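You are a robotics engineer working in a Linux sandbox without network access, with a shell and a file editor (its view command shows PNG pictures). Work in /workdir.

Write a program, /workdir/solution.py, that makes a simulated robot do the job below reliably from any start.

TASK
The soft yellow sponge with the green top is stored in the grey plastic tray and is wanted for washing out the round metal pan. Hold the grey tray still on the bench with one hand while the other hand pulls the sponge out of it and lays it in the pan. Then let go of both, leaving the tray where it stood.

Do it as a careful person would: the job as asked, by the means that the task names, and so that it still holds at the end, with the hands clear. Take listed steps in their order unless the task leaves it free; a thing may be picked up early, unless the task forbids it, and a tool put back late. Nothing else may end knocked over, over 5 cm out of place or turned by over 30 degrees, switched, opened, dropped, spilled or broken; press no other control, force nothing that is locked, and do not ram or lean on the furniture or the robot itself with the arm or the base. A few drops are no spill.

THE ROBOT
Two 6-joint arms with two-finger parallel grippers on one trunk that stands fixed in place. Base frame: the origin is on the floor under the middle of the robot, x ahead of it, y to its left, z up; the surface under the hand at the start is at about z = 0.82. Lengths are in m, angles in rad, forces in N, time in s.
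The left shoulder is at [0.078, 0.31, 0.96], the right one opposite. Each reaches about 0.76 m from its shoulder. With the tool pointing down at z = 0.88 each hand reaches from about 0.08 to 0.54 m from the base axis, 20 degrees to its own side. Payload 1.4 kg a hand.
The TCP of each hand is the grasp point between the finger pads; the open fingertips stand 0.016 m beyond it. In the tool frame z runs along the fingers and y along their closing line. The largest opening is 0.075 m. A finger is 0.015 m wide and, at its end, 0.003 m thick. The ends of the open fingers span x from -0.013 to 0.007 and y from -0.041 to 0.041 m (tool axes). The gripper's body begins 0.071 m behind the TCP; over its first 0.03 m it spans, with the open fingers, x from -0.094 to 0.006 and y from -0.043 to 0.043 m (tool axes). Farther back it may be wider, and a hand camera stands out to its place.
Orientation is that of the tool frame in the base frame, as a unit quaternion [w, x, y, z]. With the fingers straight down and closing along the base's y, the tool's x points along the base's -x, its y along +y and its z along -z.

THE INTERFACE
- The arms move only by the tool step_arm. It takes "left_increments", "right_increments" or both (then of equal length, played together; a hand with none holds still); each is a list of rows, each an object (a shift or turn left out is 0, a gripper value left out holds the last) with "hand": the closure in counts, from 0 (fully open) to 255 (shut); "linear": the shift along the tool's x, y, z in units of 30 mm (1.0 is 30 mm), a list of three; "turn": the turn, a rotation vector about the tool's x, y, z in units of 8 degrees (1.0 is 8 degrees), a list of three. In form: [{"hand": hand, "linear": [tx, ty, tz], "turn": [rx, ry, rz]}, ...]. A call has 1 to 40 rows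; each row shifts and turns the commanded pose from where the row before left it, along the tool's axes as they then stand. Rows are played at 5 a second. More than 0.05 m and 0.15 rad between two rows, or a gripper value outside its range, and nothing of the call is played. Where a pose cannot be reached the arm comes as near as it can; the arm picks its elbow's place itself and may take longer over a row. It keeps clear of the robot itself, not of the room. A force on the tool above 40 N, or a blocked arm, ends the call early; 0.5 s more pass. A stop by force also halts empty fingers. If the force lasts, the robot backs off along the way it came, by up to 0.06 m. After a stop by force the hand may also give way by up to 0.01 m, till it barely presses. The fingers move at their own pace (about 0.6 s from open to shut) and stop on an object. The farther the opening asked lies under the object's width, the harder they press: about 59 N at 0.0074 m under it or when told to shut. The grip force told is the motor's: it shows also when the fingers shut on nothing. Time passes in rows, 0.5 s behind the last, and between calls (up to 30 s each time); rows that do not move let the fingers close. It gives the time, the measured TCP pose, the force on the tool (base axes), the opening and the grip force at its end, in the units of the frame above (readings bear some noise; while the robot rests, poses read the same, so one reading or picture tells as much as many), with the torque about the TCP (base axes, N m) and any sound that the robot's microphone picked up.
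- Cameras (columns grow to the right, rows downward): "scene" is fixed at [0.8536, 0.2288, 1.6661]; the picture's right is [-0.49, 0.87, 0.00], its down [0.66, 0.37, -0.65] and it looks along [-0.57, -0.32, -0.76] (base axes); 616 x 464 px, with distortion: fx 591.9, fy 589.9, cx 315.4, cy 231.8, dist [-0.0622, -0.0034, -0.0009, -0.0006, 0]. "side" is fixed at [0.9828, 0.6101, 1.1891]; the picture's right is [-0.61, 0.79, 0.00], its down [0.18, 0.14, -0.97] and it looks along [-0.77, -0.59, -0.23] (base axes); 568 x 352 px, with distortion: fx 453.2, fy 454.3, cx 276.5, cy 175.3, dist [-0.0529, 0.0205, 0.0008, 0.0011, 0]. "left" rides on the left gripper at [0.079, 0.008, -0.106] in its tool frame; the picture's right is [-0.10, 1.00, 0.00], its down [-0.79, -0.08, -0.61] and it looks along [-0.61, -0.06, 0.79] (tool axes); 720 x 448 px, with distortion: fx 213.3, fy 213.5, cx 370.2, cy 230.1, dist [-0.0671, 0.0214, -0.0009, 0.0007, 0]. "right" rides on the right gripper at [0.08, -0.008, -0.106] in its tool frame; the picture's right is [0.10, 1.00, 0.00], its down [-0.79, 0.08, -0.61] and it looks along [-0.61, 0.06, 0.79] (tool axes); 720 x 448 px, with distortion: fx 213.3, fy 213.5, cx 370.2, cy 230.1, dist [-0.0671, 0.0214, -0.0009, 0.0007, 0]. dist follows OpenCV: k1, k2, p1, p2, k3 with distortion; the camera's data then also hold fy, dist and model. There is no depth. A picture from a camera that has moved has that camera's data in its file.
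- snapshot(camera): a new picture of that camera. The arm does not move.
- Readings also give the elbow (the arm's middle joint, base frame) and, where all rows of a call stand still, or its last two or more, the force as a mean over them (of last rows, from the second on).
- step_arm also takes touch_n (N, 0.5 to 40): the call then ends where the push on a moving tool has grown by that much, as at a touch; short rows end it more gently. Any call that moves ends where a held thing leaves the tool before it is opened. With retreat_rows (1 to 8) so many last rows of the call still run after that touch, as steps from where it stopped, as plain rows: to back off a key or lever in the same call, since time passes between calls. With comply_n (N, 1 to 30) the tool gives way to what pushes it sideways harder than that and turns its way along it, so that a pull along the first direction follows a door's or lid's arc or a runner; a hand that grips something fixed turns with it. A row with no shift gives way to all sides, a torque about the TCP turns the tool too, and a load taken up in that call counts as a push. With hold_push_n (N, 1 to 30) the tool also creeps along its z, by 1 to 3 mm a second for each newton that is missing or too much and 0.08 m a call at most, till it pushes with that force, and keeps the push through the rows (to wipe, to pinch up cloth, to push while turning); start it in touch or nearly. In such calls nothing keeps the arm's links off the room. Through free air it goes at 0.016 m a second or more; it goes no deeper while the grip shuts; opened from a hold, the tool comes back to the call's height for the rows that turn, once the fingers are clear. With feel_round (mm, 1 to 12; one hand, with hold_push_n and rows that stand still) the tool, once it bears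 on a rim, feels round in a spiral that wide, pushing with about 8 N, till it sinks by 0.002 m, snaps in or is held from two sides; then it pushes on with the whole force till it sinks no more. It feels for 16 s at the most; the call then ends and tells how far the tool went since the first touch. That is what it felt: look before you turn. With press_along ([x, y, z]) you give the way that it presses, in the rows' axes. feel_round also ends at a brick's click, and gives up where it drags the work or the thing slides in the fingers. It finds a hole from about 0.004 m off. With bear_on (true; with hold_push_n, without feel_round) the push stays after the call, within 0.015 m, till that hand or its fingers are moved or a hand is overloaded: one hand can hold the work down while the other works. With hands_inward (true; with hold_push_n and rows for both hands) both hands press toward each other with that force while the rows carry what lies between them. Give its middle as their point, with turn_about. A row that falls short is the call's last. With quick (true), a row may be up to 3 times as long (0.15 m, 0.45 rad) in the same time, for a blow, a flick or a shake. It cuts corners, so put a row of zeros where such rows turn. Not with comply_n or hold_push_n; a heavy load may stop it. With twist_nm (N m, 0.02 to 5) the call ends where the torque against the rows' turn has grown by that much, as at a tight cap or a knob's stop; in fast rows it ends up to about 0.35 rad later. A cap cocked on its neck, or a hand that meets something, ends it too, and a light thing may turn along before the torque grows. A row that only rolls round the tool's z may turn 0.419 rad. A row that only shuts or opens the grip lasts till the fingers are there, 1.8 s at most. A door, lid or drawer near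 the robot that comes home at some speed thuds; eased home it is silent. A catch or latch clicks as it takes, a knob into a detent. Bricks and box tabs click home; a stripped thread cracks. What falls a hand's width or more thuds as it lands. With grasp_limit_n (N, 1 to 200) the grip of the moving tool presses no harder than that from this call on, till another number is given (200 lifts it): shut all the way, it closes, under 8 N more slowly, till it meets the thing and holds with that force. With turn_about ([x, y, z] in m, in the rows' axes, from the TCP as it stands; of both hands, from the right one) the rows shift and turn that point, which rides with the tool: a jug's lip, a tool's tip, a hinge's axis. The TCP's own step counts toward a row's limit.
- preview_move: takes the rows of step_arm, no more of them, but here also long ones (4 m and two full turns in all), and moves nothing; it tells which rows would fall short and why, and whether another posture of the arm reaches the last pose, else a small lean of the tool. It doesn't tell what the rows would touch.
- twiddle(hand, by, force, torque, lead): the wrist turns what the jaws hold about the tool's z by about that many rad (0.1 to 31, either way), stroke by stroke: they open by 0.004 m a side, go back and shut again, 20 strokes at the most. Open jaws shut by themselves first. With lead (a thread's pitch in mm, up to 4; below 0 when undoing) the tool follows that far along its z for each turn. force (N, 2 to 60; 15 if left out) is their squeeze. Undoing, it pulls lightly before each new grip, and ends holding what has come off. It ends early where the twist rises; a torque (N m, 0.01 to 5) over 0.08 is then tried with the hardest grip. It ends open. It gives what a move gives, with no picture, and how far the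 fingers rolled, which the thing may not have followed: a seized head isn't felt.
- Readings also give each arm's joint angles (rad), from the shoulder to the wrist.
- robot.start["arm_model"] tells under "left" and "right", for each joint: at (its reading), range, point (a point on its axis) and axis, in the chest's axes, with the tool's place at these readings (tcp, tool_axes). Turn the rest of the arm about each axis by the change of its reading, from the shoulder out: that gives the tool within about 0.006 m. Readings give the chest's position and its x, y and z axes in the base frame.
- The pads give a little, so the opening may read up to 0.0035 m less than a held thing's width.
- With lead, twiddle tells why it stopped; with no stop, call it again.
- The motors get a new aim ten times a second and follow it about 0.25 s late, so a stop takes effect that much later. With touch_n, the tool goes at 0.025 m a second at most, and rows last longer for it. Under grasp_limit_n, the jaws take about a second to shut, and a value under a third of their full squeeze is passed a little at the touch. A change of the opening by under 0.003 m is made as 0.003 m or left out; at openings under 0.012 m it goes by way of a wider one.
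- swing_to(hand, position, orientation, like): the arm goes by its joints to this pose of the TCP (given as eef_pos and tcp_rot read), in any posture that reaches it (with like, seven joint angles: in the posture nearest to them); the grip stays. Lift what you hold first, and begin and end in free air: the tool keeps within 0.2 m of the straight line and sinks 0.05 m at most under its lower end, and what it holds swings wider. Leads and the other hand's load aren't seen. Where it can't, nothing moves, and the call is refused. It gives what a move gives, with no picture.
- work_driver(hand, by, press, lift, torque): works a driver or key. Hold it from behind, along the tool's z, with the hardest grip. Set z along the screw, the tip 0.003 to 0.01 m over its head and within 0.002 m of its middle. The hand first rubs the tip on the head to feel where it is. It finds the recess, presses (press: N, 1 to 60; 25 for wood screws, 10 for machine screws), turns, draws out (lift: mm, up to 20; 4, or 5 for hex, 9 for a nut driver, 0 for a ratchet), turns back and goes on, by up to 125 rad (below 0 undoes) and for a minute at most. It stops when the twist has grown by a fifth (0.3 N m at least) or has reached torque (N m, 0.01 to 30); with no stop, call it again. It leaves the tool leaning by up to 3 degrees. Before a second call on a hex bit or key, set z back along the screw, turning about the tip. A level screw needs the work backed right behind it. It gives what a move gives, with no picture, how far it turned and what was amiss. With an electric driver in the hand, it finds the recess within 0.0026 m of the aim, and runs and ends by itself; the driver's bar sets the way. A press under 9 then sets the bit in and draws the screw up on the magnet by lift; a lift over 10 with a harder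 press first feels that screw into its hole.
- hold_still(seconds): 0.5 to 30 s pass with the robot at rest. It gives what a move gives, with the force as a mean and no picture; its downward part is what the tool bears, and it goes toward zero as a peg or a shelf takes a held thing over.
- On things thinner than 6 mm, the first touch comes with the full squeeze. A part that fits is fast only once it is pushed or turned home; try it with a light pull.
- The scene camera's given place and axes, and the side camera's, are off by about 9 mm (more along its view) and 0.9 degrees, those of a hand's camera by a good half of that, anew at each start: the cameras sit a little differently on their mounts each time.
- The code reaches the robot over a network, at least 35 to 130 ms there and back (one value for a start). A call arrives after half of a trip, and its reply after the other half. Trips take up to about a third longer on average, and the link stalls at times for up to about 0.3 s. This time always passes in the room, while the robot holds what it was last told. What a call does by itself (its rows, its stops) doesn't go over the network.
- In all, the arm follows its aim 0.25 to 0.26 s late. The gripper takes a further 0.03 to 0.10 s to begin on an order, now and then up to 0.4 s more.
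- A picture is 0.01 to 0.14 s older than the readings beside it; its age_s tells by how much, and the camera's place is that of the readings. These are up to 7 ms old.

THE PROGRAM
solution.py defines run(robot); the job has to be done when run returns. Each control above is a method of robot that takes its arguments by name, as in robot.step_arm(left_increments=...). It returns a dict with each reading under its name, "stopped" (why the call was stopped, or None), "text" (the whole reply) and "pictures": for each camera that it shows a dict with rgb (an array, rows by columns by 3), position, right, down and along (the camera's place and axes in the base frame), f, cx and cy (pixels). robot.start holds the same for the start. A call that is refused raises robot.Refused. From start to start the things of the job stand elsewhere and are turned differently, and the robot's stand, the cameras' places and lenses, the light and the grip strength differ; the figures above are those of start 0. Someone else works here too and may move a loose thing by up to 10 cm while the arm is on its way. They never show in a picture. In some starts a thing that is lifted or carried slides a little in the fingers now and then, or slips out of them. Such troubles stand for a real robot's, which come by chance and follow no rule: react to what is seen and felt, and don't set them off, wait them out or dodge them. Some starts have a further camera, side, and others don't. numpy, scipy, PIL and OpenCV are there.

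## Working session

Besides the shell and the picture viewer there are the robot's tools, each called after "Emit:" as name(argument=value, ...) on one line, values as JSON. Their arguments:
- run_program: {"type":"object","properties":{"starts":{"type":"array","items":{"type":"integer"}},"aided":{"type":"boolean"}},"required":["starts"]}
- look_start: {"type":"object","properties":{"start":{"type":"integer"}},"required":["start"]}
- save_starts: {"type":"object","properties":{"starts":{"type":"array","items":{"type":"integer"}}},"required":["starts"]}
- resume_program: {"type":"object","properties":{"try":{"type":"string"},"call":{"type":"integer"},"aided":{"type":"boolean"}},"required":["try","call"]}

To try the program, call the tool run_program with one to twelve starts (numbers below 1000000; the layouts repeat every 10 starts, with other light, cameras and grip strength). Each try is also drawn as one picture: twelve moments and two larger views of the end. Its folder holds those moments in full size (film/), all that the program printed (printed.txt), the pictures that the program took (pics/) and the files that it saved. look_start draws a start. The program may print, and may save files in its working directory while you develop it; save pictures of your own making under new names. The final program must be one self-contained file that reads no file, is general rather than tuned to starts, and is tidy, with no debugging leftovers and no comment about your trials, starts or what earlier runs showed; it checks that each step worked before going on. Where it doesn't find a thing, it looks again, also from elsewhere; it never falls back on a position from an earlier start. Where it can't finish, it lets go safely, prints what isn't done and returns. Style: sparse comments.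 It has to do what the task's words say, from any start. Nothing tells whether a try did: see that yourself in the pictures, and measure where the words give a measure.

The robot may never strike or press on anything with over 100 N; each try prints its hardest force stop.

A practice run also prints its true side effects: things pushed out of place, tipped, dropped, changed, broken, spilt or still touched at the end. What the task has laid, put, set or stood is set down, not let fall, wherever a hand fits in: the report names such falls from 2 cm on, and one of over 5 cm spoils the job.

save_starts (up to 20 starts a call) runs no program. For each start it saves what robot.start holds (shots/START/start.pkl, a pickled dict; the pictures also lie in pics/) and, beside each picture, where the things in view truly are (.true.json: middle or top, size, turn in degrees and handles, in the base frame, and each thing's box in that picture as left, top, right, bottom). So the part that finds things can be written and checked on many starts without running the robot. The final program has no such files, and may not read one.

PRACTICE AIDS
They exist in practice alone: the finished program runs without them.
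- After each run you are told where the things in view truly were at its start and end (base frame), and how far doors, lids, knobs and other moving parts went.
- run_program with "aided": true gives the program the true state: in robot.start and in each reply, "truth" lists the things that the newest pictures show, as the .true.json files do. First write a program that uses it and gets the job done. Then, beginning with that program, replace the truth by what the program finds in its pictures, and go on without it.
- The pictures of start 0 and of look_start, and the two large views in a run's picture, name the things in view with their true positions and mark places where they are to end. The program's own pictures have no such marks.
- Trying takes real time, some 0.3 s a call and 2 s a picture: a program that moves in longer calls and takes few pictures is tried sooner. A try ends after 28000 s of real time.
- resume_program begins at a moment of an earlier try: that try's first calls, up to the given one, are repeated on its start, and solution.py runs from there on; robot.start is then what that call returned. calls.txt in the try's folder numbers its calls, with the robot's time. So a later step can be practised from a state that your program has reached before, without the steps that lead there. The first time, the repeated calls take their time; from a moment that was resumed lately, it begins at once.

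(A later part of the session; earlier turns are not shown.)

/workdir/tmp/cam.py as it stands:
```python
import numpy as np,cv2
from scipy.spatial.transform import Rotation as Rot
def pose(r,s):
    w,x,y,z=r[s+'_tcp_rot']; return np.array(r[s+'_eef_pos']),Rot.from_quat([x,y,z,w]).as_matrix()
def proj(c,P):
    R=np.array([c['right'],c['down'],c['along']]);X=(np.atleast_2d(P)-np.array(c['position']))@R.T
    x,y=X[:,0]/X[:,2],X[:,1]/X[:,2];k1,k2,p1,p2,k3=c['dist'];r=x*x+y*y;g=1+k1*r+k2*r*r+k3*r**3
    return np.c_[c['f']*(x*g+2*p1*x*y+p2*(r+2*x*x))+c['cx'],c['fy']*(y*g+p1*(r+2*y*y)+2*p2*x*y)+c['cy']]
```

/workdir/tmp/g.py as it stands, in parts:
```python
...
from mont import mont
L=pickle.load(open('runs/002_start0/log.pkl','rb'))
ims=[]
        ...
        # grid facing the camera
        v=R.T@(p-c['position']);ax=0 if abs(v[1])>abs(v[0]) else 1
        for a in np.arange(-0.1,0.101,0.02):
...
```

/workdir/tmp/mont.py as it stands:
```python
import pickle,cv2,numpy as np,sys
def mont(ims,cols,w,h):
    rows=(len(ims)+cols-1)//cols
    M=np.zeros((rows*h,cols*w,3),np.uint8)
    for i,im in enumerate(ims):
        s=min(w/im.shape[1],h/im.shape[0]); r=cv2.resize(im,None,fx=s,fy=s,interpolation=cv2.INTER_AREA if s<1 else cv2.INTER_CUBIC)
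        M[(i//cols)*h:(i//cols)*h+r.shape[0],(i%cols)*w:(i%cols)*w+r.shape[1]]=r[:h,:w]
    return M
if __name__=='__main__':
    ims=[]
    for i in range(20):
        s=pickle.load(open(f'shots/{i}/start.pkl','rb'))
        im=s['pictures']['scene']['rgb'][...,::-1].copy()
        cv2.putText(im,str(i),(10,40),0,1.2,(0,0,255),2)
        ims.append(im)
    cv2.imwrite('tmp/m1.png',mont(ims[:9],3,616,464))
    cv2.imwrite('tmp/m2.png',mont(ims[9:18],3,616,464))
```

```bash
cd /workdir; cat > solution.py <<'E'
import numpy as np,pickle
from scipy.spatial.transform import Rotation as Rot
DOWN=np.diag([-1.,1,-1])
def ori(yaw,tilt,roll=0):
    return Rot.from_euler('ZXY',[yaw,roll,-tilt],degrees=True).as_matrix()@DOWN
def pose(r,s):
    w,x,y,z=r[s+'_tcp_rot']; return np.array(r[s+'_eef_pos']),Rot.from_quat([x,y,z,w]).as_matrix()
def rows(p0,R0,p1,R1,step=0.03,turn=0.12,hand=None):
    rv=Rot.from_matrix(R0.T@R1).as_rotvec()
    n=int(max(1,np.ceil(np.linalg.norm(p1-p0)/step),np.ceil(np.linalg.norm(rv)/turn)))
    out=[];R=R0
    for i in range(n):
        d={'linear':(R.T@(p1-p0)/n/0.03).tolist(),'turn':(np.degrees(rv)/n/8).tolist()}
        if hand is not None:d['hand']=hand
        out.append(d);R=R@Rot.from_rotvec(rv/n).as_matrix()
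    return out
def run(robot):
    np.set_printoptions(precision=3,suppress=True,linewidth=200)
    st={'r':robot.start};log=[]
    T={t['name']:np.array(t['centre']) for t in robot.start['truth']}
    def go(s,p,R,hand=None,tag=''):
        p=np.array(p)
        r=st['r']=robot.step_arm(**{s+'_increments':rows(*pose(st['r'],s),p,R,hand=hand)})
        q,Q=pose(r,s)
        print(tag,s,r['clock'],r['stopped'],'err',(q-p)*1000,np.degrees(Rot.from_matrix(Q@R.T).as_rotvec()),'F',r[s+'_contact_force'],r[s+'_grip_width'],[l for l in r['text'].split('\n') if 'short' in l])
    def snap(tag,cam):
        x=robot.snapshot(camera=cam);log.append(dict(tag=tag,cam=cam,pic=x['pictures'][cam],truth=x['truth'],r={k:v for k,v in st['r'].items() if k not in('pictures','truth','arm_model')}))
        for t in x['truth']:
            if t['name'] in('parts tray','sponge','soil pan'):
                if t['name'] in T and np.linalg.norm(T[t['name']]-t['centre'])>0.003:print('MOVED',t['name'],T[t['name']],t['centre'],t.get('yaw'),st['r']['clock'])
                T[t['name']]=np.array(t['centre'])
    def tr(d):return np.r_[T['parts tray'][:2],0]+d
    snap('start','left');snap('start','right');snap('start','scene')
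    go('left',tr([-0.045,0.0535,0.99]),ori(0,20));snap('Lhigh','left');snap('Lhigh','scene')
    go('left',tr([-0.045,0.0535,0.93]),ori(0,50));snap('Lmid','left')
    go('left',tr([-0.045,0.0535,0.90]),ori(0,50),hand=170);snap('Llow','left');snap('Llow','scene')
    R=ori(3,22,7)
    go('right',tr([0.012,-0.10,0.98]),R);snap('Rfar','right')
    for dz in (0.0,):
      for roll,dy in ((0,0),(7,0.01),(7,0.005),(7,0),(7,-0.005),(7,-0.01),(7,-0.02)):
        rr=rows(*pose(st['r'],'right'),tr([0.012,dy,0.90]),ori(3,22,roll))
        print(roll,dy,robot.preview_move(right_increments=rr)['text'])
    go('left',tr([-0.08,0.2,0.98]),ori(0,30))
    go('right',tr([0.012,0,0.95]),R);snap('Rmid','right')
    go('right',tr([0.012,0,0.905]),R);snap('Rlow','right');snap('Rlow','scene')
    go('right',tr([0.012,0,0.925]),R)
    P=np.r_[T['soil pan'][:2],0]
    go('right',P+[0,0.11,0.925],R);snap('Pfar','right');snap('Pfar','scene')
    P=np.r_[T['soil pan'][:2],0]
    go('right',P+[0.012,0,0.915],R);snap('Plow','right');snap('Plow','scene')
    pickle.dump(log,open('log.pkl','wb'))
E
```

```text
(no output)
```

Emit:
run_program(starts=[0,1], aided=true)

```text
start 0: the program ran to its end; ended at 18 s after 33 calls; force stops 0; side effects: none; picture: runs/003_start0/film.png
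truly, at the start (base frame, m): parts tray middle [0.392, 0.12, 0.84], turned 0.0 degrees; sponge middle [0.393, 0.12, 0.84]; soil pan middle [0.418, -0.186, 0.845], turned -18.0 degrees; battery cell middle [0.552, -0.22, 0.852], turned -70.0 degrees; circuit board middle [0.592, -0.1, 0.828], turned -89.0 degrees; red servo horn middle [0.593, 0.346, 0.863], turned to 50.0 degrees (shut -80.0, open 80.0); servo middle [0.59, 0.36, 0.838], turned -96.0 degrees; circuit board middle [0.592, 0.0, 0.828], turned -90.0 degrees; battery cell middle [0.552, -0.4, 0.852], turned -70.0 degrees; blue servo horn middle [0.587, 0.265, 0.863], turned to -40.0 degrees (shut -80.0, open 80.0); servo middle [0.59, 0.28, 0.838], turned -86.0 degrees; board programmer flash key middle [0.692, -0.125, 0.865], slid to -0.0 (shut 0.0, open 0.003); circuit board middle [0.592, 0.1, 0.828], turned -92.0 degrees; cell tester contact arm middle [0.724, -0.25, 0.935], turned to 110.0 degrees (shut 0.0, open 110.0)
truly, at the end (base frame, m): parts tray middle [0.396, 0.127, 0.84], turned 0.0 degrees; sponge middle [0.398, 0.128, 0.84]; soil pan middle [0.418, -0.186, 0.845], turned -18.0 degrees; battery cell middle [0.552, -0.22, 0.852], turned -70.0 degrees; circuit board middle [0.592, -0.1, 0.828], turned -89.0 degrees; battery cell middle [0.552, -0.4, 0.852], turned -70.0 degrees; circuit board middle [0.592, 0.0, 0.828], turned -90.0 degrees; board programmer flash key middle [0.692, -0.125, 0.865], slid to -0.0 (shut 0.0, open 0.003); cell tester contact arm middle [0.724, -0.25, 0.935], turned to 110.0 degrees (shut 0.0, open 110.0); blue servo horn middle [0.587, 0.265, 0.863], turned to -40.0 degrees (shut -80.0, open 80.0); red servo horn middle [0.593, 0.346, 0.863], turned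 to 50.0 degrees (shut -80.0, open 80.0); cell tester test key middle [0.702, -0.33, 0.867], slid to -0.0 (shut 0.0, open 0.003); servo middle [0.59, 0.36, 0.838], turned -96.0 degrees; servo middle [0.59, 0.28, 0.838], turned -86.0 degrees; board programmer firmware dial middle [0.742, -0.106, 0.872], turned to 0.0 degrees (shut 0.0, open 120.0); board programmer safety lid middle [0.713, -0.002, 0.876], turned to -0.0 degrees (shut 0.0, open 100.0)
truly, parts that move: red servo horn turns from -80 (shut) to 80 (open) degrees: 50 at the start, 50 to 50 on the way, 50 at the end; blue servo horn turns from -80 (shut) to 80 (open) degrees: -40 at the start, -40 to -40 on the way, -40 at the end; board programmer flash key slides from 0 (shut) to 3 (open) mm: -0 at the start, -0 to -0 on the way, -0 at the end; cell tester contact arm turns from 0 (shut) to 110 (open) degrees: 110 at the start, 110 to 110 on the way, 110 at the end; servo tester dial turns from 0 (shut) to 120 (open) degrees: 0 at the start, 0 to 0 on the way, 0 at the end; board programmer safety lid turns from 0 (shut) to 100 (open) degrees: -0 at the start, -0 to -0 on the way, -0 at the end; board programmer firmware dial turns from 0 (shut) to 120 (open) degrees: 0 at the start, 0 to 0 on the way, 0 at the end; cell tester test key slides from 0 (shut) to 3 (open) mm: -0 at the start, -0 to -0 on the way, -0 at the end
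 left 2.9 None err [-4.1  1.7 -1. ] [-0.113  0.416 -0.02 ] F [-6.4, 2.8, -3.9] 0.075 []
 left 4.8 None err [ 5.3 -2.4  0.6] [-0.304  0.098  0.111] F [3.9, -4.2, 0.9] 0.075 []
 left 5.9 None err [-0.4  0.4  3.2] [ 0.104 -0.567  0.048] F [-0.1, 0.5, 2.2] 0.0252 []
 right 8.2 None err [-0.1 -0.6  3.2] [ 0.48   0.111 -0.018] F [2.0, 2.3, 2.6] 0.075 []
0 0 right hand would fall short: row 5 (row 5: the arm can't take that pose from this posture; short by 0.01 m and 0.017 rad; no clear posture reaches the last pose from here; it does with the tool turned by [0.244, 0.017, 0.105] rad about the base axes)
7 0.01 every row is in reach
7 0.005 every row is in reach
7 0 every row is in reach
7 -0.005 every row is in reach
7 -0.01 every row is in reach
7 -0.02 every row is in reach
 left 10.8 None err [-1.2  0.4 -4.7] [0.583 0.093 0.038] F [-4.7, -0.9, -4.1] 0.0252 []
 right 12.2 None err [ 1.6 -5.1  6.1] [ 1.023 -0.613  0.273] F [-3.9, -6.3, -1.1] 0.075 ["right hand out of reach, approached as far as the arm can: row 4 (row 4: the arm can't take that pose from this posture; short by 0.007 m and 0.0 rad)"]
 right 13.3 None err [ -3.2  -6.2 -17.9] [-2.465  1.699 -0.012] F [8.6, 10.9, 4.1] 0.0749 []
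MOVED parts tray [0.392 0.12  0.84 ] [0.395, 0.124, 0.84] 0.0 13.3
MOVED sponge [0.393 0.12  0.84 ] [0.396, 0.126, 0.84] None 13.3
 right 14.6 None err [ 5.6  5.2 27.1] [ 3.386 -2.907 -0.241] F [-2.4, -3.2, 0.2] 0.075 []
 right 16.6 None err [ -5.8  -2.4 -11.4] [-2.538  1.938 -0.244] F [5.9, 4.0, 0.0] 0.075 []
 right 18.2 None err [-0.9  0.  -1. ] [0.086 0.562 0.17 ] F [2.5, 1.4, 0.0] 0.075 []

start 1: the program ran to its end; ended at 20 s after 33 calls; force stops 0; side effects: none; picture: runs/003_start1/film.png
truly, at the start (base frame, m): parts tray middle [0.452, 0.07, 0.84], turned 0.0 degrees; sponge middle [0.453, 0.07, 0.84]; soil pan middle [0.432, -0.317, 0.845], turned 1.0 degrees; battery cell middle [0.612, -0.27, 0.852], turned -70.0 degrees; circuit board middle [0.592, -0.15, 0.828], turned -89.0 degrees; red servo horn middle [0.593, 0.296, 0.863], turned to 50.0 degrees (shut -80.0, open 80.0); servo middle [0.59, 0.31, 0.838], turned -96.0 degrees; blue servo horn middle [0.587, 0.215, 0.863], turned to -40.0 degrees (shut -80.0, open 80.0); circuit board middle [0.592, -0.05, 0.828], turned -90.0 degrees; servo middle [0.59, 0.23, 0.838], turned -86.0 degrees; battery cell middle [0.612, -0.45, 0.852], turned -70.0 degrees; board programmer flash key middle [0.692, -0.175, 0.865], slid to -0.0 (shut 0.0, open 0.003); cell tester contact arm middle [0.724, -0.3, 0.935], turned to 110.0 degrees (shut 0.0, open 110.0); circuit board middle [0.592, 0.05, 0.828], turned -92.0 degrees; cell tester test key middle [0.702, -0.38, 0.867], slid to -0.0 (shut 0.0, open 0.003); gear motor middle [0.62, 0.674, 0.839], turned -82.0 degrees
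truly, at the end (base frame, m): parts tray middle [0.452, 0.07, 0.84], turned 0.0 degrees; sponge middle [0.453, 0.07, 0.84]; soil pan middle [0.432, -0.317, 0.845], turned 1.0 degrees; battery cell middle [0.612, -0.27, 0.852], turned -70.0 degrees; battery cell middle [0.612, -0.45, 0.852], turned -70.0 degrees; circuit board middle [0.592, -0.15, 0.828], turned -89.0 degrees; blue servo horn middle [0.587, 0.215, 0.863], turned to -40.0 degrees (shut -80.0, open 80.0); red servo horn middle [0.593, 0.296, 0.863], turned to 50.0 degrees (shut -80.0, open 80.0); servo middle [0.59, 0.23, 0.838], turned -86.0 degrees; servo middle [0.59, 0.31, 0.838], turned -96.0 degrees; cell tester test key middle [0.702, -0.38, 0.867], slid to -0.0 (shut 0.0, open 0.003); cell tester contact arm middle [0.724, -0.3, 0.935], turned to 110.0 degrees (shut 0.0, open 110.0); board programmer flash key middle [0.692, -0.175, 0.865], slid to -0.0 (shut 0.0, open 0.003); circuit board middle [0.592, -0.05, 0.828], turned -90.0 degrees; board programmer firmware dial middle [0.742, -0.156, 0.872], turned to 0.0 degrees (shut 0.0, open 120.0); circuit board middle [0.592, 0.05, 0.828], turned -92.0 degrees
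truly, parts that move: red servo horn turns from -80 (shut) to 80 (open) degrees: 50 at the start, 50 to 50 on the way, 50 at the end; blue servo horn turns from -80 (shut) to 80 (open) degrees: -40 at the start, -40 to -40 on the way, -40 at the end; board programmer flash key slides from 0 (shut) to 3 (open) mm: -0 at the start, -0 to -0 on the way, -0 at the end; cell tester contact arm turns from 0 (shut) to 110 (open) degrees: 110 at the start, 110 to 110 on the way, 110 at the end; cell tester test key slides from 0 (shut) to 3 (open) mm: -0 at the start, -0 to -0 on the way, -0 at the end; servo tester dial turns from 0 (shut) to 120 (open) degrees: 0 at the start, 0 to 0 on the way, 0 at the end; board programmer safety lid turns from 0 (shut) to 100 (open) degrees: -0 at the start, -0 to -0 on the way, -0 at the end; board programmer firmware dial turns from 0 (shut) to 120 (open) degrees: 0 at the start, 0 to 0 on the way, 0 at the end
 left 3.1 None err [-3.5  2.1  0.7] [-0.259  0.416 -0.511] F [-6.3, 4.6, -3.0] 0.075 []
 left 4.8 None err [ 4.1 -2.3 -3.4] [0.118 0.306 0.561] F [4.3, -3.0, 0.5] 0.075 []
 left 6.2 None err [1.1 0.  6.6] [-0.457 -1.079  0.166] F [0.1, 0.3, 1.6] 0.025 []
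 right 8.8 None err [-3.  -2.   1.1] [-0.016  0.314  0.135] F [-6.9, -4.6, -4.5] 0.075 []
0 0 right hand would fall short: row 5 (row 5: the arm can't take that pose from this posture; short by 0.018 m and 0.017 rad; no clear posture reaches the last pose from here; it does with the tool turned by [0.244, 0.017, 0.105] rad about the base axes)
7 0.01 every row is in reach
7 0.005 every row is in reach
7 0 every row is in reach
7 -0.005 every row is in reach
7 -0.01 every row is in reach
7 -0.02 every row is in reach
 left 11.5 None err [-1.5 -2.3 -2.9] [ 0.613  0.204 -0.073] F [-5.5, -2.2, -3.7] 0.025 []
 right 12.8 None err [  4.1 -12.7  15.5] [ 1.5   -1.548  0.304] F [-2.3, -3.1, 1.9] 0.075 ["right hand out of reach, approached as far as the arm can: row 4 (row 4: the arm can't take that pose from this posture; short by 0.016 m and 0.0 rad)"]
 right 14.1 None err [-0.9 -4.4 -7.2] [-0.68   0.671 -0.087] F [-0.5, -1.2, 1.2] 0.075 []
 right 15.2 None err [-2.7 -1.1 -9.2] [-1.401  1.483 -0.055] F [-0.7, -1.2, 0.1] 0.075 []
 right 17.8 None err [-1.4  3.6 -2.4] [ 0.22  -0.23  -0.441] F [5.2, 1.5, 0.9] 0.075 []
 right 19.4 None err [0.4 0.4 2.5] [ 0.196 -1.052 -0.266] F [-7.6, 2.0, -1.7] 0.075 []
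```

```bash
cd /workdir; cat > tmp/v.py <<'E'
import pickle,sys;sys.path.insert(0,'tmp')
from cam import *
from mont import mont
L=pickle.load(open(sys.argv[1]+'/log.pkl','rb'))
ims=[]
for e in L:
    if e['cam']!='scene' and e['tag']!='start':
        print(e['tag'],e['r'][e['cam']+'_joint angles'])
        im=e['pic']['rgb'][...,::-1].copy();cv2.putText(im,e['tag'],(10,30),0,1,(0,0,255),2);ims.append(im)
cv2.imwrite('tmp/m1.png',mont(ims,2,720,448))
E
python3 tmp/v.py runs/003_start0
```

```text
Lhigh [0.435, 0.003, 0.0, 1.78, 1.045, 1.71, 0.41]
Lmid [0.586, -0.291, 0.0, 2.464, 0.188, 2.005, 0.41]
Llow [0.597, -0.267, 0.0, 2.573, 0.049, 2.021, 0.407]
Rfar [0.74, 0.571, 0.0, 1.082, 1.112, 1.716, 0.688]
Rmid [0.878, 1.042, 0.0, 0.358, 1.367, 1.766, 0.81]
Rlow [0.887, 1.005, 0.0, 0.7, 1.141, 1.78, 0.822]
Pfar [0.552, 0.403, 0.0, 1.602, 0.794, 1.672, 0.503]
Plow [0.257, 0.267, 0.0, 1.794, 0.688, 1.532, 0.236]
```

View /workdir/tmp/m1.png

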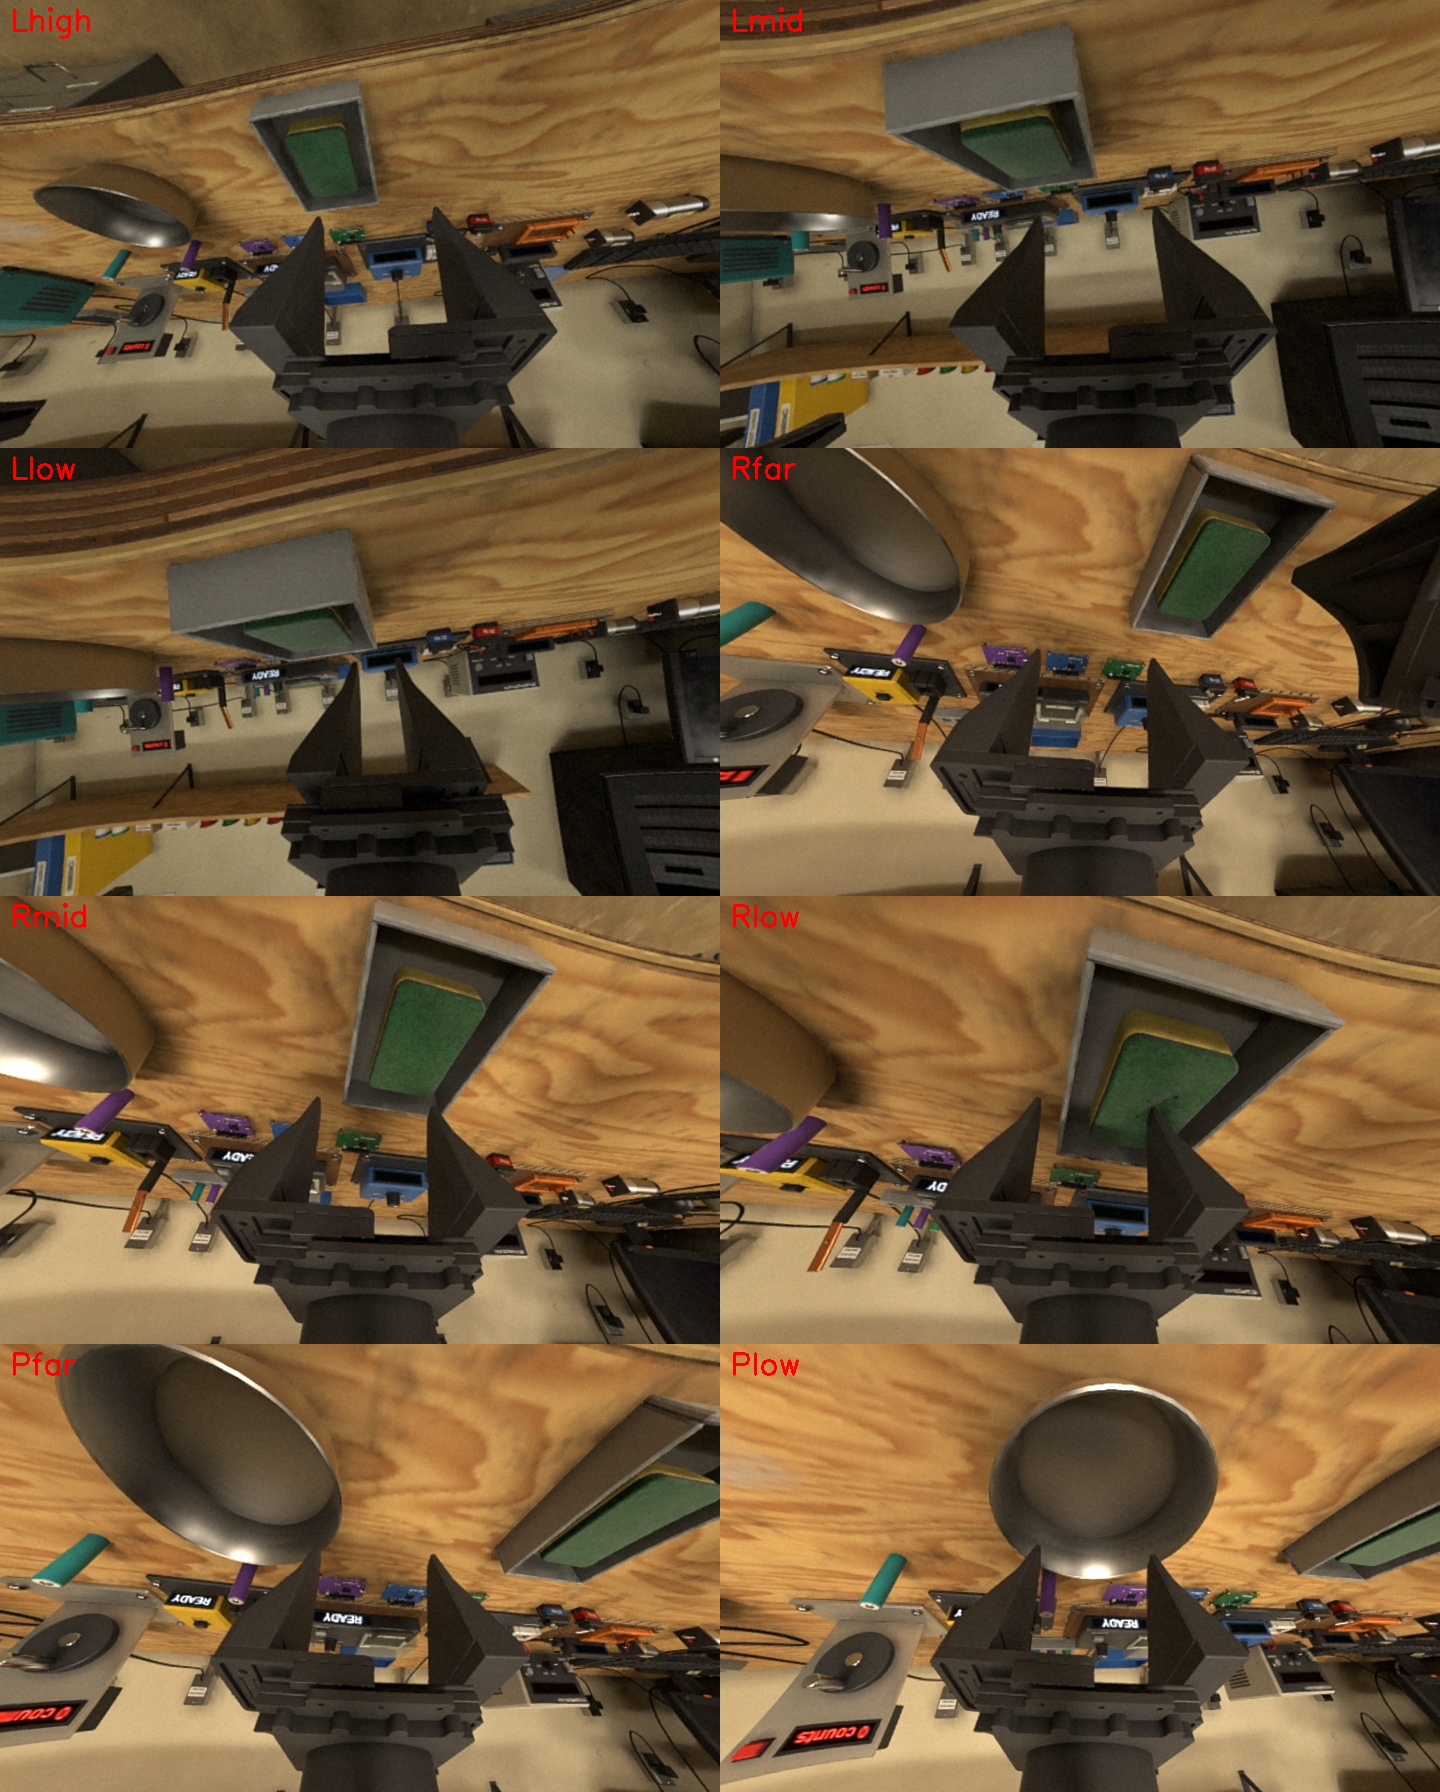

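```bash
cd /workdir; mkdir -p src; cat > src/a_vision.py <<'E'
import itertools

import cv2
import numpy as np
from scipy.spatial.transform import Rotation

BENCH = 0.82
TRAY = np.array([0.075, 0.055])
TRAY_RIM, TRAY_WALL, TRAY_FLOOR = 0.040, 0.003, 0.004
SPONGE = np.array([0.045, 0.030])
SPONGE_HEIGHT, SPONGE_CORNER, SCOURER = 0.032, 0.008, 0.006
PAN_RADIUS, PAN_RIM, PAN_FLOOR = 0.074, 0.050, 0.003
UP = np.array([0.0, 0.0, 1.0])
GREEN, PLAIN, LIGHT = 0, 1, 2


def turn(vector):
    return Rotation.from_rotvec(vector).as_matrix()


def turn_between(a, b):
    return Rotation.from_matrix(b @ a.T).as_rotvec()


def wrap(angle, period=np.pi):
    return (angle + period / 2) % period - period / 2


class Thing:
    """A pose: the middle of the thing's underside, and its axes."""

    def __init__(self, at, axes, score=0.0):
        self.at, self.axes, self.score = np.array(at, float), axes, score

    @property
    def yaw(self):
        return wrap(np.arctan2(self.axes[1, 0], self.axes[0, 0]))

    def place(self, points):
        return np.asarray(points) @ self.axes.T + self.at

    def local(self, points):
        return (np.asarray(points) - self.at) @ self.axes


def level(x, y, z=BENCH, yaw=0.0):
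    return Thing([x, y, z], turn(UP * yaw))


class View:
    """A picture with its lens, and maps of how green, how unlike wood and how light it is."""

    def __init__(self, picture):
        self.eye = np.array(picture["position"], float)
        self.axes = Rotation.from_matrix([picture[k] for k in ("right", "down", "along")]).as_matrix()
        self.focal = np.array([picture["f"], picture.get("fy", picture["f"])])
        self.centre = np.array([picture["cx"], picture["cy"]])
        self.dist = np.array(picture.get("dist", np.zeros(5)), float)
        self.rgb = cv2.GaussianBlur(picture["rgb"].astype(np.float32), (0, 0), 0.8)
        r, g, b = np.log(self.rgb + 10).transpose(2, 0, 1)
        light = (r + g + b) / 3
        warm = (r - b > np.percentile(r - b, 65)) & (r > np.percentile(r, 55))
        gr, gb = g - r - np.median((g - r)[warm]), g - b - np.median((g - b)[warm])
        light -= np.median(light[warm])
        self.green = np.minimum(gr - 0.22, gb + 0.50)
        plain = np.clip((gr - gb) / 0.6, 0, 1) - 0.35 * np.clip(light, -1.2, 0)
        self.cues = np.stack([np.clip(self.green / 0.3, 0, 1), plain, light]).astype(np.float32)
        self.hidden = np.zeros(r.shape, np.uint8)

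    def project(self, points):
        local = (np.asarray(points) - self.eye) @ self.axes.T
        depth = np.maximum(local[..., 2], 1e-3)
        x, y = np.clip(local[..., 0] / depth, -3, 3), np.clip(local[..., 1] / depth, -3, 3)
        k1, k2, p1, p2, k3 = self.dist
        r = x * x + y * y
        near = np.minimum(r, 4.0)
        gain = 1 + near * (k1 + near * (k2 + near * k3))
        u = x * gain + 2 * p1 * x * y + p2 * (r + 2 * x * x)
        v = y * gain + 2 * p2 * x * y + p1 * (r + 2 * y * y)
        return np.stack([u, v], -1) * self.focal + self.centre

    def rays(self, pixels):
        lens = np.array([[self.focal[0], 0, self.centre[0]], [0, self.focal[1], self.centre[1]], [0, 0, 1]])
        flat = cv2.undistortPoints(np.asarray(pixels, float).reshape(-1, 1, 2), lens, self.dist)[:, 0]
        return np.c_[flat, np.ones(len(flat))] @ self.axes

    def on_plane(self, pixels, z):
        rays = self.rays(pixels)
        return self.eye + rays * ((z - self.eye[2]) / np.minimum(rays[:, 2:], -1e-3))

    def visible(self, pixels):
        h, w = self.hidden.shape
        u, v = np.rint(pixels[..., 0]).astype(int), np.rint(pixels[..., 1]).astype(int)
        inside = (u > 1) & (u < w - 2) & (v > 1) & (v < h - 2)
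        return inside & (self.hidden[np.clip(v, 0, h - 1), np.clip(u, 0, w - 1)] == 0)

    def sample(self, cue, pixels):
        _, h, w = self.cues.shape
        u, v = np.clip(pixels[..., 0], 0, w - 1.001), np.clip(pixels[..., 1], 0, h - 1.001)
        i, j = v.astype(int), u.astype(int)
        a, b, c = v - i, u - j, self.cues
        return ((1 - a) * ((1 - b) * c[cue, i, j] + b * c[cue, i, j + 1])
                + a * ((1 - b) * c[cue, i + 1, j] + b * c[cue, i + 1, j + 1]))

    def hide(self, corners, margin=3):
        hull = cv2.convexHull(np.rint(self.project(corners)).astype(np.int32))
        cv2.fillConvexPoly(self.hidden, hull, 1)
        cv2.polylines(self.hidden, [hull], True, 1, 2 * margin)


def outline(half, corner, spacing):
    """Points and outward normals round a rectangle with rounded corners."""
    points, normals = [], []
    for k in range(4):
        axes = turn(UP * k * np.pi / 2)
        a, b = (half[k % 2] - corner, half[1 - k % 2] - corner)
        n = int(round(2 * b / spacing))
        for s in ((np.arange(n) + 0.5) / max(n, 1) * 2 - 1) * b:
            points.append(axes @ [a + corner, s, 0])
            normals.append(axes[:, 0])
        n = int(round(corner * np.pi / 2 / spacing))
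        for s in (np.arange(n) + 0.5) / max(n, 1) * np.pi / 2:
            normal = np.array([np.cos(s), np.sin(s), 0])
            points.append(axes @ ([a, b, 0] + corner * normal))
            normals.append(axes @ normal)
    return np.array(points), np.array(normals)


# A model lists the edges seen from an eye in the thing's frame: points, directions along
# the edges, directions across them in which the cue falls, and the cue.

def edges(points, normals, cue):
    return points, np.cross(UP, normals), normals, np.full(len(points), cue)


def facing(points, normals, eye):
    return np.sum(normals * (eye - points), axis=1) > 0


SPONGE_OUTLINE = outline(SPONGE, SPONGE_CORNER, 0.004)
TRAY_OUTLINE = outline(TRAY, 0.0, 0.006)
TRAY_INLINE = outline(TRAY - TRAY_WALL, 0.0, 0.008)
PAN_OUTLINE = outline([PAN_RADIUS] * 2, PAN_RADIUS, 0.005)


def sponge_model(eye):
    points, normals = SPONGE_OUTLINE
    drop = SCOURER * facing(points, normals, eye)
    return edges(points + np.outer(SPONGE_HEIGHT - drop, UP), normals, GREEN)


def tray_model(eye):
    points, normals = TRAY_OUTLINE
    parts = [edges(points + np.outer(TRAY_RIM * ~facing(points, normals, eye), UP), normals, PLAIN),
             edges(TRAY_INLINE[0] + TRAY_RIM * UP, -TRAY_INLINE[1], LIGHT)]
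    for sx, sy in itertools.product((-1, 1), repeat=2):
        end, side = sx * eye[0] > TRAY[0], sy * eye[1] > TRAY[1]
        if end != side:
            post = np.array([[sx * TRAY[0], sy * TRAY[1], z] for z in np.linspace(0.006, 0.034, 5)])
            across = [0, sy, 0] if end else [sx, 0, 0]
            parts.append((post, np.tile(UP, (5, 1)), np.tile(across, (5, 1)), np.full(5, PLAIN)))
    return [np.concatenate(column) for column in zip(*parts)]


def pan_model(eye):
    return edges(PAN_OUTLINE[0] + PAN_RIM * UP, PAN_OUTLINE[1], PLAIN)


def trace(view, thing, model, reach):
    """Looks across each model edge for the picture's edge, up to reach pixels away."""
    points, along, across, cue = model(thing.local(view.eye))
    pixels = view.project(thing.place(points))
    normals = (view.project(thing.place(points + 1e-4 * along)) - pixels) @ [[0, 1], [-1, 0]]
    normals /= np.linalg.norm(normals, axis=1, keepdims=True) + 1e-12
    outward = view.project(thing.place(points + 1e-4 * across)) - pixels
    normals *= np.where(np.sum(normals * outward, axis=1, keepdims=True) < 0, -1, 1)
    steps = np.arange(-reach - 1, reach + 1.1, 0.5)
    lines = pixels[:, None] + steps[:, None] * normals[:, None]
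    profile, clear = view.sample(cue[:, None], lines), view.visible(lines)
    fall = (profile[:, :-4] - profile[:, 4:]) * (clear[:, :-4] & clear[:, 4:])
    steps = steps[2:-2]
    best = np.argmax(fall * np.exp(-0.5 * (steps / reach) ** 2), axis=1)
    peak = np.maximum(fall, 0) ** 2 * (np.abs(steps - steps[best, None]) <= 1.5) + 1e-12
    offsets = peak @ steps / peak.sum(axis=1) * (fall.max(axis=1) > 0.02)
    seen = view.visible(pixels)
    strength = np.clip(fall[np.arange(len(best)), best] / 0.2, 0, 1) * seen
    return points, pixels, normals, offsets, strength, seen


def refine(view, model, guess, spread, reaches=(8, 6, 4, 3, 2, 2)):
    """Fits a pose to the edges; spread is the doubt in its three shifts and three turns."""
    def posed(change):
        return Thing(guess.at + change[:3], turn(change[3:]) @ guess.axes)

    change, spread = np.zeros(6), np.array(spread, float) + 1e-7
    for reach in reaches:
        points, pixels, normals, offsets, strength, _ = trace(view, posed(change), model, reach)
        slopes = np.stack([np.sum((view.project(posed(change + d).place(points)) - pixels) * normals, axis=1)
                           for d in np.eye(6) * 1e-5], axis=1) / 1e-5
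        step = np.zeros(6)
        for scale in (1.0, 0.5, 0.3):
            weight = 0.3 * strength ** 2 / (1 + ((offsets - slopes @ step) / (scale * reach)) ** 2) ** 2
            step = np.linalg.solve(slopes.T @ (weight[:, None] * slopes) + np.diag(spread ** -2),
                                   slopes.T @ (weight * offsets) - change / spread ** 2)
        change = change + step
    thing = posed(change)
    *_, offsets, strength, seen = trace(view, thing, model, 3)
    thing.score = np.sum(strength * (np.abs(offsets) < 1.5)) / max(seen.sum(), 0.45 * len(seen))
    return thing


def sweep(view, model, guess, reach, yaws=(0.0,), heights=(0.0,), step=0.006, keep=3):
    """The best few poses of a coarse search round a guess."""
    span = np.arange(-reach, reach + 1e-9, step)
    shifts = np.array(list(itertools.product(span, span, heights)))
    found = []
    for yaw in yaws:
        thing = Thing(guess.at, turn(UP * yaw) @ guess.axes)
        points, _, across, cue = (column[::2] for column in model(thing.local(view.eye)))
        across = across * np.where(cue == LIGHT, 0.5, 1.0)[:, None]
        inner, outer = (view.project(thing.place(points + s * step * across) + shifts[:, None]) for s in (-0.7, 0.7))
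        seen = view.visible(inner) & view.visible(outer)
        fall = np.clip(view.sample(cue, inner) - view.sample(cue, outer), -0.2, 0.4) * seen
        scores = fall.sum(axis=1) / np.maximum(seen.sum(axis=1), 0.6 * len(points))
        found += [Thing(guess.at + shifts[i], thing.axes, scores[i]) for i in np.argsort(-scores)[:12 * keep]]
    best = []
    for thing in sorted(found, key=lambda t: -t.score):
        if all(np.linalg.norm(thing.at - t.at) > 2.5 * step or abs(wrap(thing.yaw - t.yaw)) > 0.3 for t in best):
            best.append(thing)
    return best[:keep]


def green_patches(view, z):
    """Level sponge poses, with their undersides at z, for the green patches of about its size."""
    mask = cv2.morphologyEx((view.green > 0.13).astype(np.uint8), cv2.MORPH_OPEN, np.ones((3, 3)))
    patches = []
    for contour in cv2.findContours(mask, cv2.RETR_EXTERNAL, cv2.CHAIN_APPROX_NONE)[0]:
        if cv2.contourArea(contour) < 150:
            continue
        flat = view.on_plane(contour[:, 0], z + SPONGE_HEIGHT - SCOURER / 2)[:, :2].astype(np.float32)
        (x, y), (a, b), angle = cv2.minAreaRect(flat)
        if 0.04 < max(a, b) < 0.16 and 0.025 < min(a, b) < 0.11:
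            patch = level(x, y, z, wrap(np.radians(angle + 90 * (b > a))))
            patch.size = np.array([max(a, b), min(a, b)])
            patches.append(patch)
    return patches


def greenness(view, sponge):
    """The share of the sponge's top that is an even green, which tells it from circuit boards."""
    grid = np.array(list(itertools.product(np.linspace(-0.85, 0.85, 17), np.linspace(-0.8, 0.8, 11)))) * SPONGE
    pixels = view.project(sponge.place(np.c_[grid, np.full(len(grid), SPONGE_HEIGHT)]))
    seen = view.visible(pixels)
    return np.sum((view.sample(GREEN, pixels) > 0.4) & seen) / max(seen.sum(), 40)
E
cat > tmp/t1.py <<'E'
import pickle,sys,json,time;sys.path[:0]=['tmp','src']
from a_vision import *
from mont import mont
def draw(im,v,t,model,col,S=1):
    if t is None:return
    for u in v.project(t.place(model(t.local(v.eye))[0])): cv2.circle(im,tuple(np.rint((u+.5)*S-.5).astype(int)),1,col,-1)
FLAT=[.01,.01,0,0,0,.1]
if __name__=='__main__':
  np.set_printoptions(precision=1,suppress=True,linewidth=200)
  ims=[]
  for i in range(20):
    s=pickle.load(open(f'shots/{i}/start.pkl','rb'));T={o['name']:np.array(o['centre']) for o in json.load(open(f'shots/{i}/pics/000_scene.true.json'))['things']}
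    t0=time.time();v=View(s['pictures']['scene'])
    c=[refine(v,sponge_model,p,FLAT) for p in green_patches(v,.824)]
    c.sort(key=lambda t:-t.score*greenness(v,t));sp=c[0]
    tr=sorted([refine(v,tray_model,g,FLAT,(4,3,2,2)) for g in sweep(v,tray_model,level(*sp.at[:2]),0.036,np.radians(np.arange(-90,90,6)))],key=lambda t:-t.score)
    pa=sorted([refine(v,pan_model,g,FLAT,(4,3,2,2)) for g in sweep(v,pan_model,level(0.4,0),0.5,keep=5)],key=lambda t:-t.score)
    print(i,[(round(t.score,2),round(greenness(v,t),2)) for t in c[:2]].__repr__().replace('np.float64',''),(sp.at-T['sponge'])[:2]*1000,'%.1f'%np.degrees(sp.yaw),'| %.2f %.2f'%(tr[0].score,tr[1].score),(tr[0].at-T['parts tray'])[:2]*1000,'%.1f'%np.degrees(tr[0].yaw),'| %.2f %.2f'%(pa[0].score,pa[1].score),(pa[0].at-T['soil pan'])[:2]*1000,'%.1fs'%(time.time()-t0))
E
python3 tmp/t1.py
```

```text
0 [((0.5), (1.0)), ((0.03), (0.24))] [ 6.5 -2. ] -0.7 | 0.84 0.61 [ 4.7 -4.7] 0.4 | 0.96 0.36 [ 6.5 -8.3] 0.9s
1 [((0.5), (1.0)), ((0.36), (0.53))] [-5. -5.] -1.0 | 0.98 0.63 [-6.9 -5.6] -0.1 | 0.99 0.49 [-5.9 -7.3] 0.7s
2 [((0.56), (1.0)), ((0.5), (0.49))] [17.  15.5] -0.5 | 0.66 0.59 [17.8 15.8] 0.3 | 0.75 0.41 [15.6 17. ] 0.7s
3 [((0.51), (1.0)), ((0.36), (0.5))] [-7.   8.4] -2.7 | 0.92 0.59 [-10.   10.2] -1.3 | 0.76 0.42 [-12.6   2.9] 0.7s
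4 [((0.49), (1.0)), ((0.31), (0.43))] [  0.6 -14.9] -0.4 | 0.94 0.64 [ -2.7 -15.7] 0.7 | 0.86 0.41 [  1.5 -19. ] 0.6s
5 [((0.84), (1.0)), ((0.31), (0.44))] [ 6.3 -3. ] 0.2 | 0.59 0.47 [ 8.5 -2.3] -0.6 | 0.99 0.50 [ 7.1 -4.2] 0.6s
6 [((0.5), (1.0))] [4.  0.2] -1.4 | 0.76 0.68 [ 1.5 -1.7] 0.1 | 0.92 0.37 [ 0.9 -2.2] 0.6s
7 [((0.59), (1.0)), ((0.27), (0.45))] [6.1 8.5] -1.8 | 0.90 0.53 [ 3.8 10.2] -0.4 | 0.80 0.39 [1.6 3.8] 0.7s
8 [((0.96), (1.0)), ((0.33), (0.5))] [4.8 9.9] -1.9 | 0.50 0.43 [10.4  7.3] -0.3 | 0.56 0.42 [ 8.5 21.3] 0.5s
9 [((0.49), (1.0)), ((0.45), (0.54))] [-18.7  -8.5] -0.4 | 0.88 0.66 [-21.4  -9.4] 0.5 | 0.93 0.37 [-19.3 -11.2] 0.5s
10 [((0.5), (1.0)), ((0.3), (0.61))] [-11.7   3.8] -0.1 | 0.76 0.60 [-14.4   3.3] 1.0 | 0.98 0.43 [-6.5  8.9] 0.6s
11 [((0.53), (1.0)), ((0.33), (0.47))] [10.3 -3.3] -0.4 | 0.98 0.62 [ 9.2 -3.7] 0.5 | 0.96 0.45 [14.7 -8.6] 0.6s
12 [((0.51), (1.0)), ((0.57), (0.63))] [19.2  8.4] -1.4 | 0.71 0.59 [17.  8.] -0.1 | 0.83 0.38 [17.2 10.7] 0.6s
13 [((0.83), (1.0)), ((0.48), (0.59))] [11.7  5.8] -1.2 | 0.49 0.45 [13.5  3.8] -0.3 | 0.73 0.40 [10.7 14.6] 0.6s
14 [((1.0), (1.0)), ((0.21), (0.38))] [15.8 -6.8] -0.5 | 0.60 0.38 [18.3 -6.7] -1.2 | 0.67 0.39 [12.1 -3.2] 0.5s
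15 [((0.79), (1.0)), ((0.32), (0.49))] [-7.9 -7.7] -0.5 | 0.56 0.56 [-6.9 -9.7] 0.6 | 0.71 0.44 [-6.3 -5. ] 0.6s
16 [((0.73), (1.0))] [ 6.9 -3.4] -0.3 | 0.74 0.60 [ 3.9 -3.1] 0.4 | 0.73 0.45 [ 8.4 -4.2] 0.5s
17 [((1.0), (1.0)), ((0.33), (0.45))] [ 0.3 18.4] -2.1 | 0.49 0.49 [-17.5  -3. ] 88.9 | 0.65 0.46 [-5.6 27.4] 0.5s
18 [((0.81), (1.0)), ((0.33), (0.43))] [-18.6  -5.3] 0.3 | 0.80 0.55 [-19.8  -6. ] 0.8 | 1.00 0.41 [-7.7 -5.8] 0.5s
19 [((0.64), (1.0)), ((0.14), (0.53))] [4.8 1.8] -0.3 | 0.66 0.59 [1.7 1.9] 0.9 | 0.76 0.49 [8.  8.4] 0.5s
```

```bash
cd /workdir; cat > tmp/t2.py <<'E'
from t1 import *
from cam import pose
np.set_printoptions(precision=1,suppress=True,linewidth=200)
def hide_fingers(v,p,R,w):
    for s in(1,-1):
        P=np.array([[x,s*(w/2+y),z] for x,z,t in[(.008,.018,.004),(-.01,.018,.004),(.008,-.05,.027),(-.096,-.05,.027)] for y in(0,t)])
        v.hide(P@R.T+p,6)
    v.hide(np.array(list(itertools.product((-.096,.008),(-.045,.045),(-.057,-.1))))@R.T+p,6)
FREE=[.02,.02,.02,.08,.08,.1]
if __name__=='__main__':
  ims=[]
  for run in sys.argv[1:]:
    for e in pickle.load(open(run+'/log.pkl','rb')):
        if e['cam']=='scene' or e['tag'] in('start','Rlow'):continue
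        v=View(e['pic']);p,R=pose(e['r'],e['cam']);hide_fingers(v,p,R,e['r'][e['cam']+'_grip_width'])
        T={o['name']:np.array(o['centre']) for o in e['truth']}
        im=cv2.resize(e['pic']['rgb'][...,::-1],None,fx=2,fy=2,interpolation=cv2.INTER_CUBIC)
        if e['tag'][0]=='P':
            c=sorted([refine(v,pan_model,g,FREE) for g in sweep(v,pan_model,level(*T['soil pan'][:2]),0.048,heights=(-.024,-.012,0,.012,.024))],key=lambda t:-t.score);t=c[0]
            draw(im,v,t,pan_model,(0,0,255),2);print(e['tag'],'%.2f'%t.score,(t.at-np.r_[T['soil pan'][:2],.82])*1000,np.degrees(Rotation.from_matrix(t.axes).as_rotvec()))
        else:
            c=sorted([refine(v,tray_model,g,FREE) for g in sweep(v,tray_model,level(*T['parts tray'][:2]),0.048,(-.1,0,.1),heights=(-.024,-.012,0,.012,.024))],key=lambda t:-t.score);t=c[0]
            sp=refine(v,sponge_model,Thing(t.place([0,0,.004]),t.axes),[.01,.01,0.002,0,0,.1])
            draw(im,v,t,tray_model,(0,0,255),2);draw(im,v,sp,sponge_model,(255,0,255),2)
            print(e['tag'],'%.2f'%t.score,(t.at-np.r_[T['parts tray'][:2],.82])*1000,np.degrees(Rotation.from_matrix(t.axes).as_rotvec()),'%.2f'%sp.score,t.local(sp.at)*1000)
        u=v.project(t.at+[0,0,.03]).astype(int)*2;x,y=max(0,u[0]-280),max(0,u[1]-220)
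        ims.append(im[y:y+440,x:x+560])
  cv2.imwrite('tmp/m1.png',mont(ims[:9],3,560,440))
E
cd tmp; ln -sfn ../src src; cd ..; python3 tmp/t2.py runs/003_start0 runs/003_start1
```

```text
Lhigh 0.98 [10.  -1.2  3.2] [-0.8 -0.5  3. ] 0.59 [-0.9  2.1  5. ]
Lmid 0.91 [ 5.9 -3.8  7.9] [-2.6  0.   1.9] 0.90 [-8.4  2.5  8.3]
Llow 0.80 [ 4.7 -1.8  9.3] [-2.4 -0.2  2.2] 0.88 [-8.1  2.5  6.5]
Rfar 0.99 [12.  31.6 16.7] [ 4.2 -1.9 -2.9] 0.49 [-1.7 -3.   5.9]
Rmid 0.94 [16.4 46.8 39.2] [ 7.  -3.9 -3.4] 0.69 [-3.2 -3.8  9.5]
Pfar 0.97 [-8.2 16.8 -5.8] [ 3.9 -3.4  0. ]
Plow 0.92 [ 8.2 12.6  5.9] [ 1.8 -5.2 -0. ]
Lhigh 0.94 [-20.3  23.7  -7.3] [ 2.4  4.  -4.7] 0.47 [-1.   1.2  4.7]
Lmid 0.82 [-12.4  25.7 -19.6] [ 5.8  4.1 -2.6] 0.99 [-8.1  1.   9.2]
Llow 0.76 [ -9.6  23.2 -21.7] [ 5.8  4.1 -2.8] 0.97 [-10.4   1.3   8.6]
Rfar 0.95 [-8.  -2.9 -6.2] [-1.3  2.   1.2] 0.49 [-1.8 -2.5  5. ]
Rmid 0.84 [ -9.8 -10.5  -5.6] [-2.4  2.1  1.3] 0.48 [-1.2 -2.8  5.9]
Pfar 0.98 [-3.2 -0.2 -0.1] [-0.8  1.6  0. ]
Plow 1.00 [-5.8  2.  -1. ] [-1.   1.6 -0. ]
```

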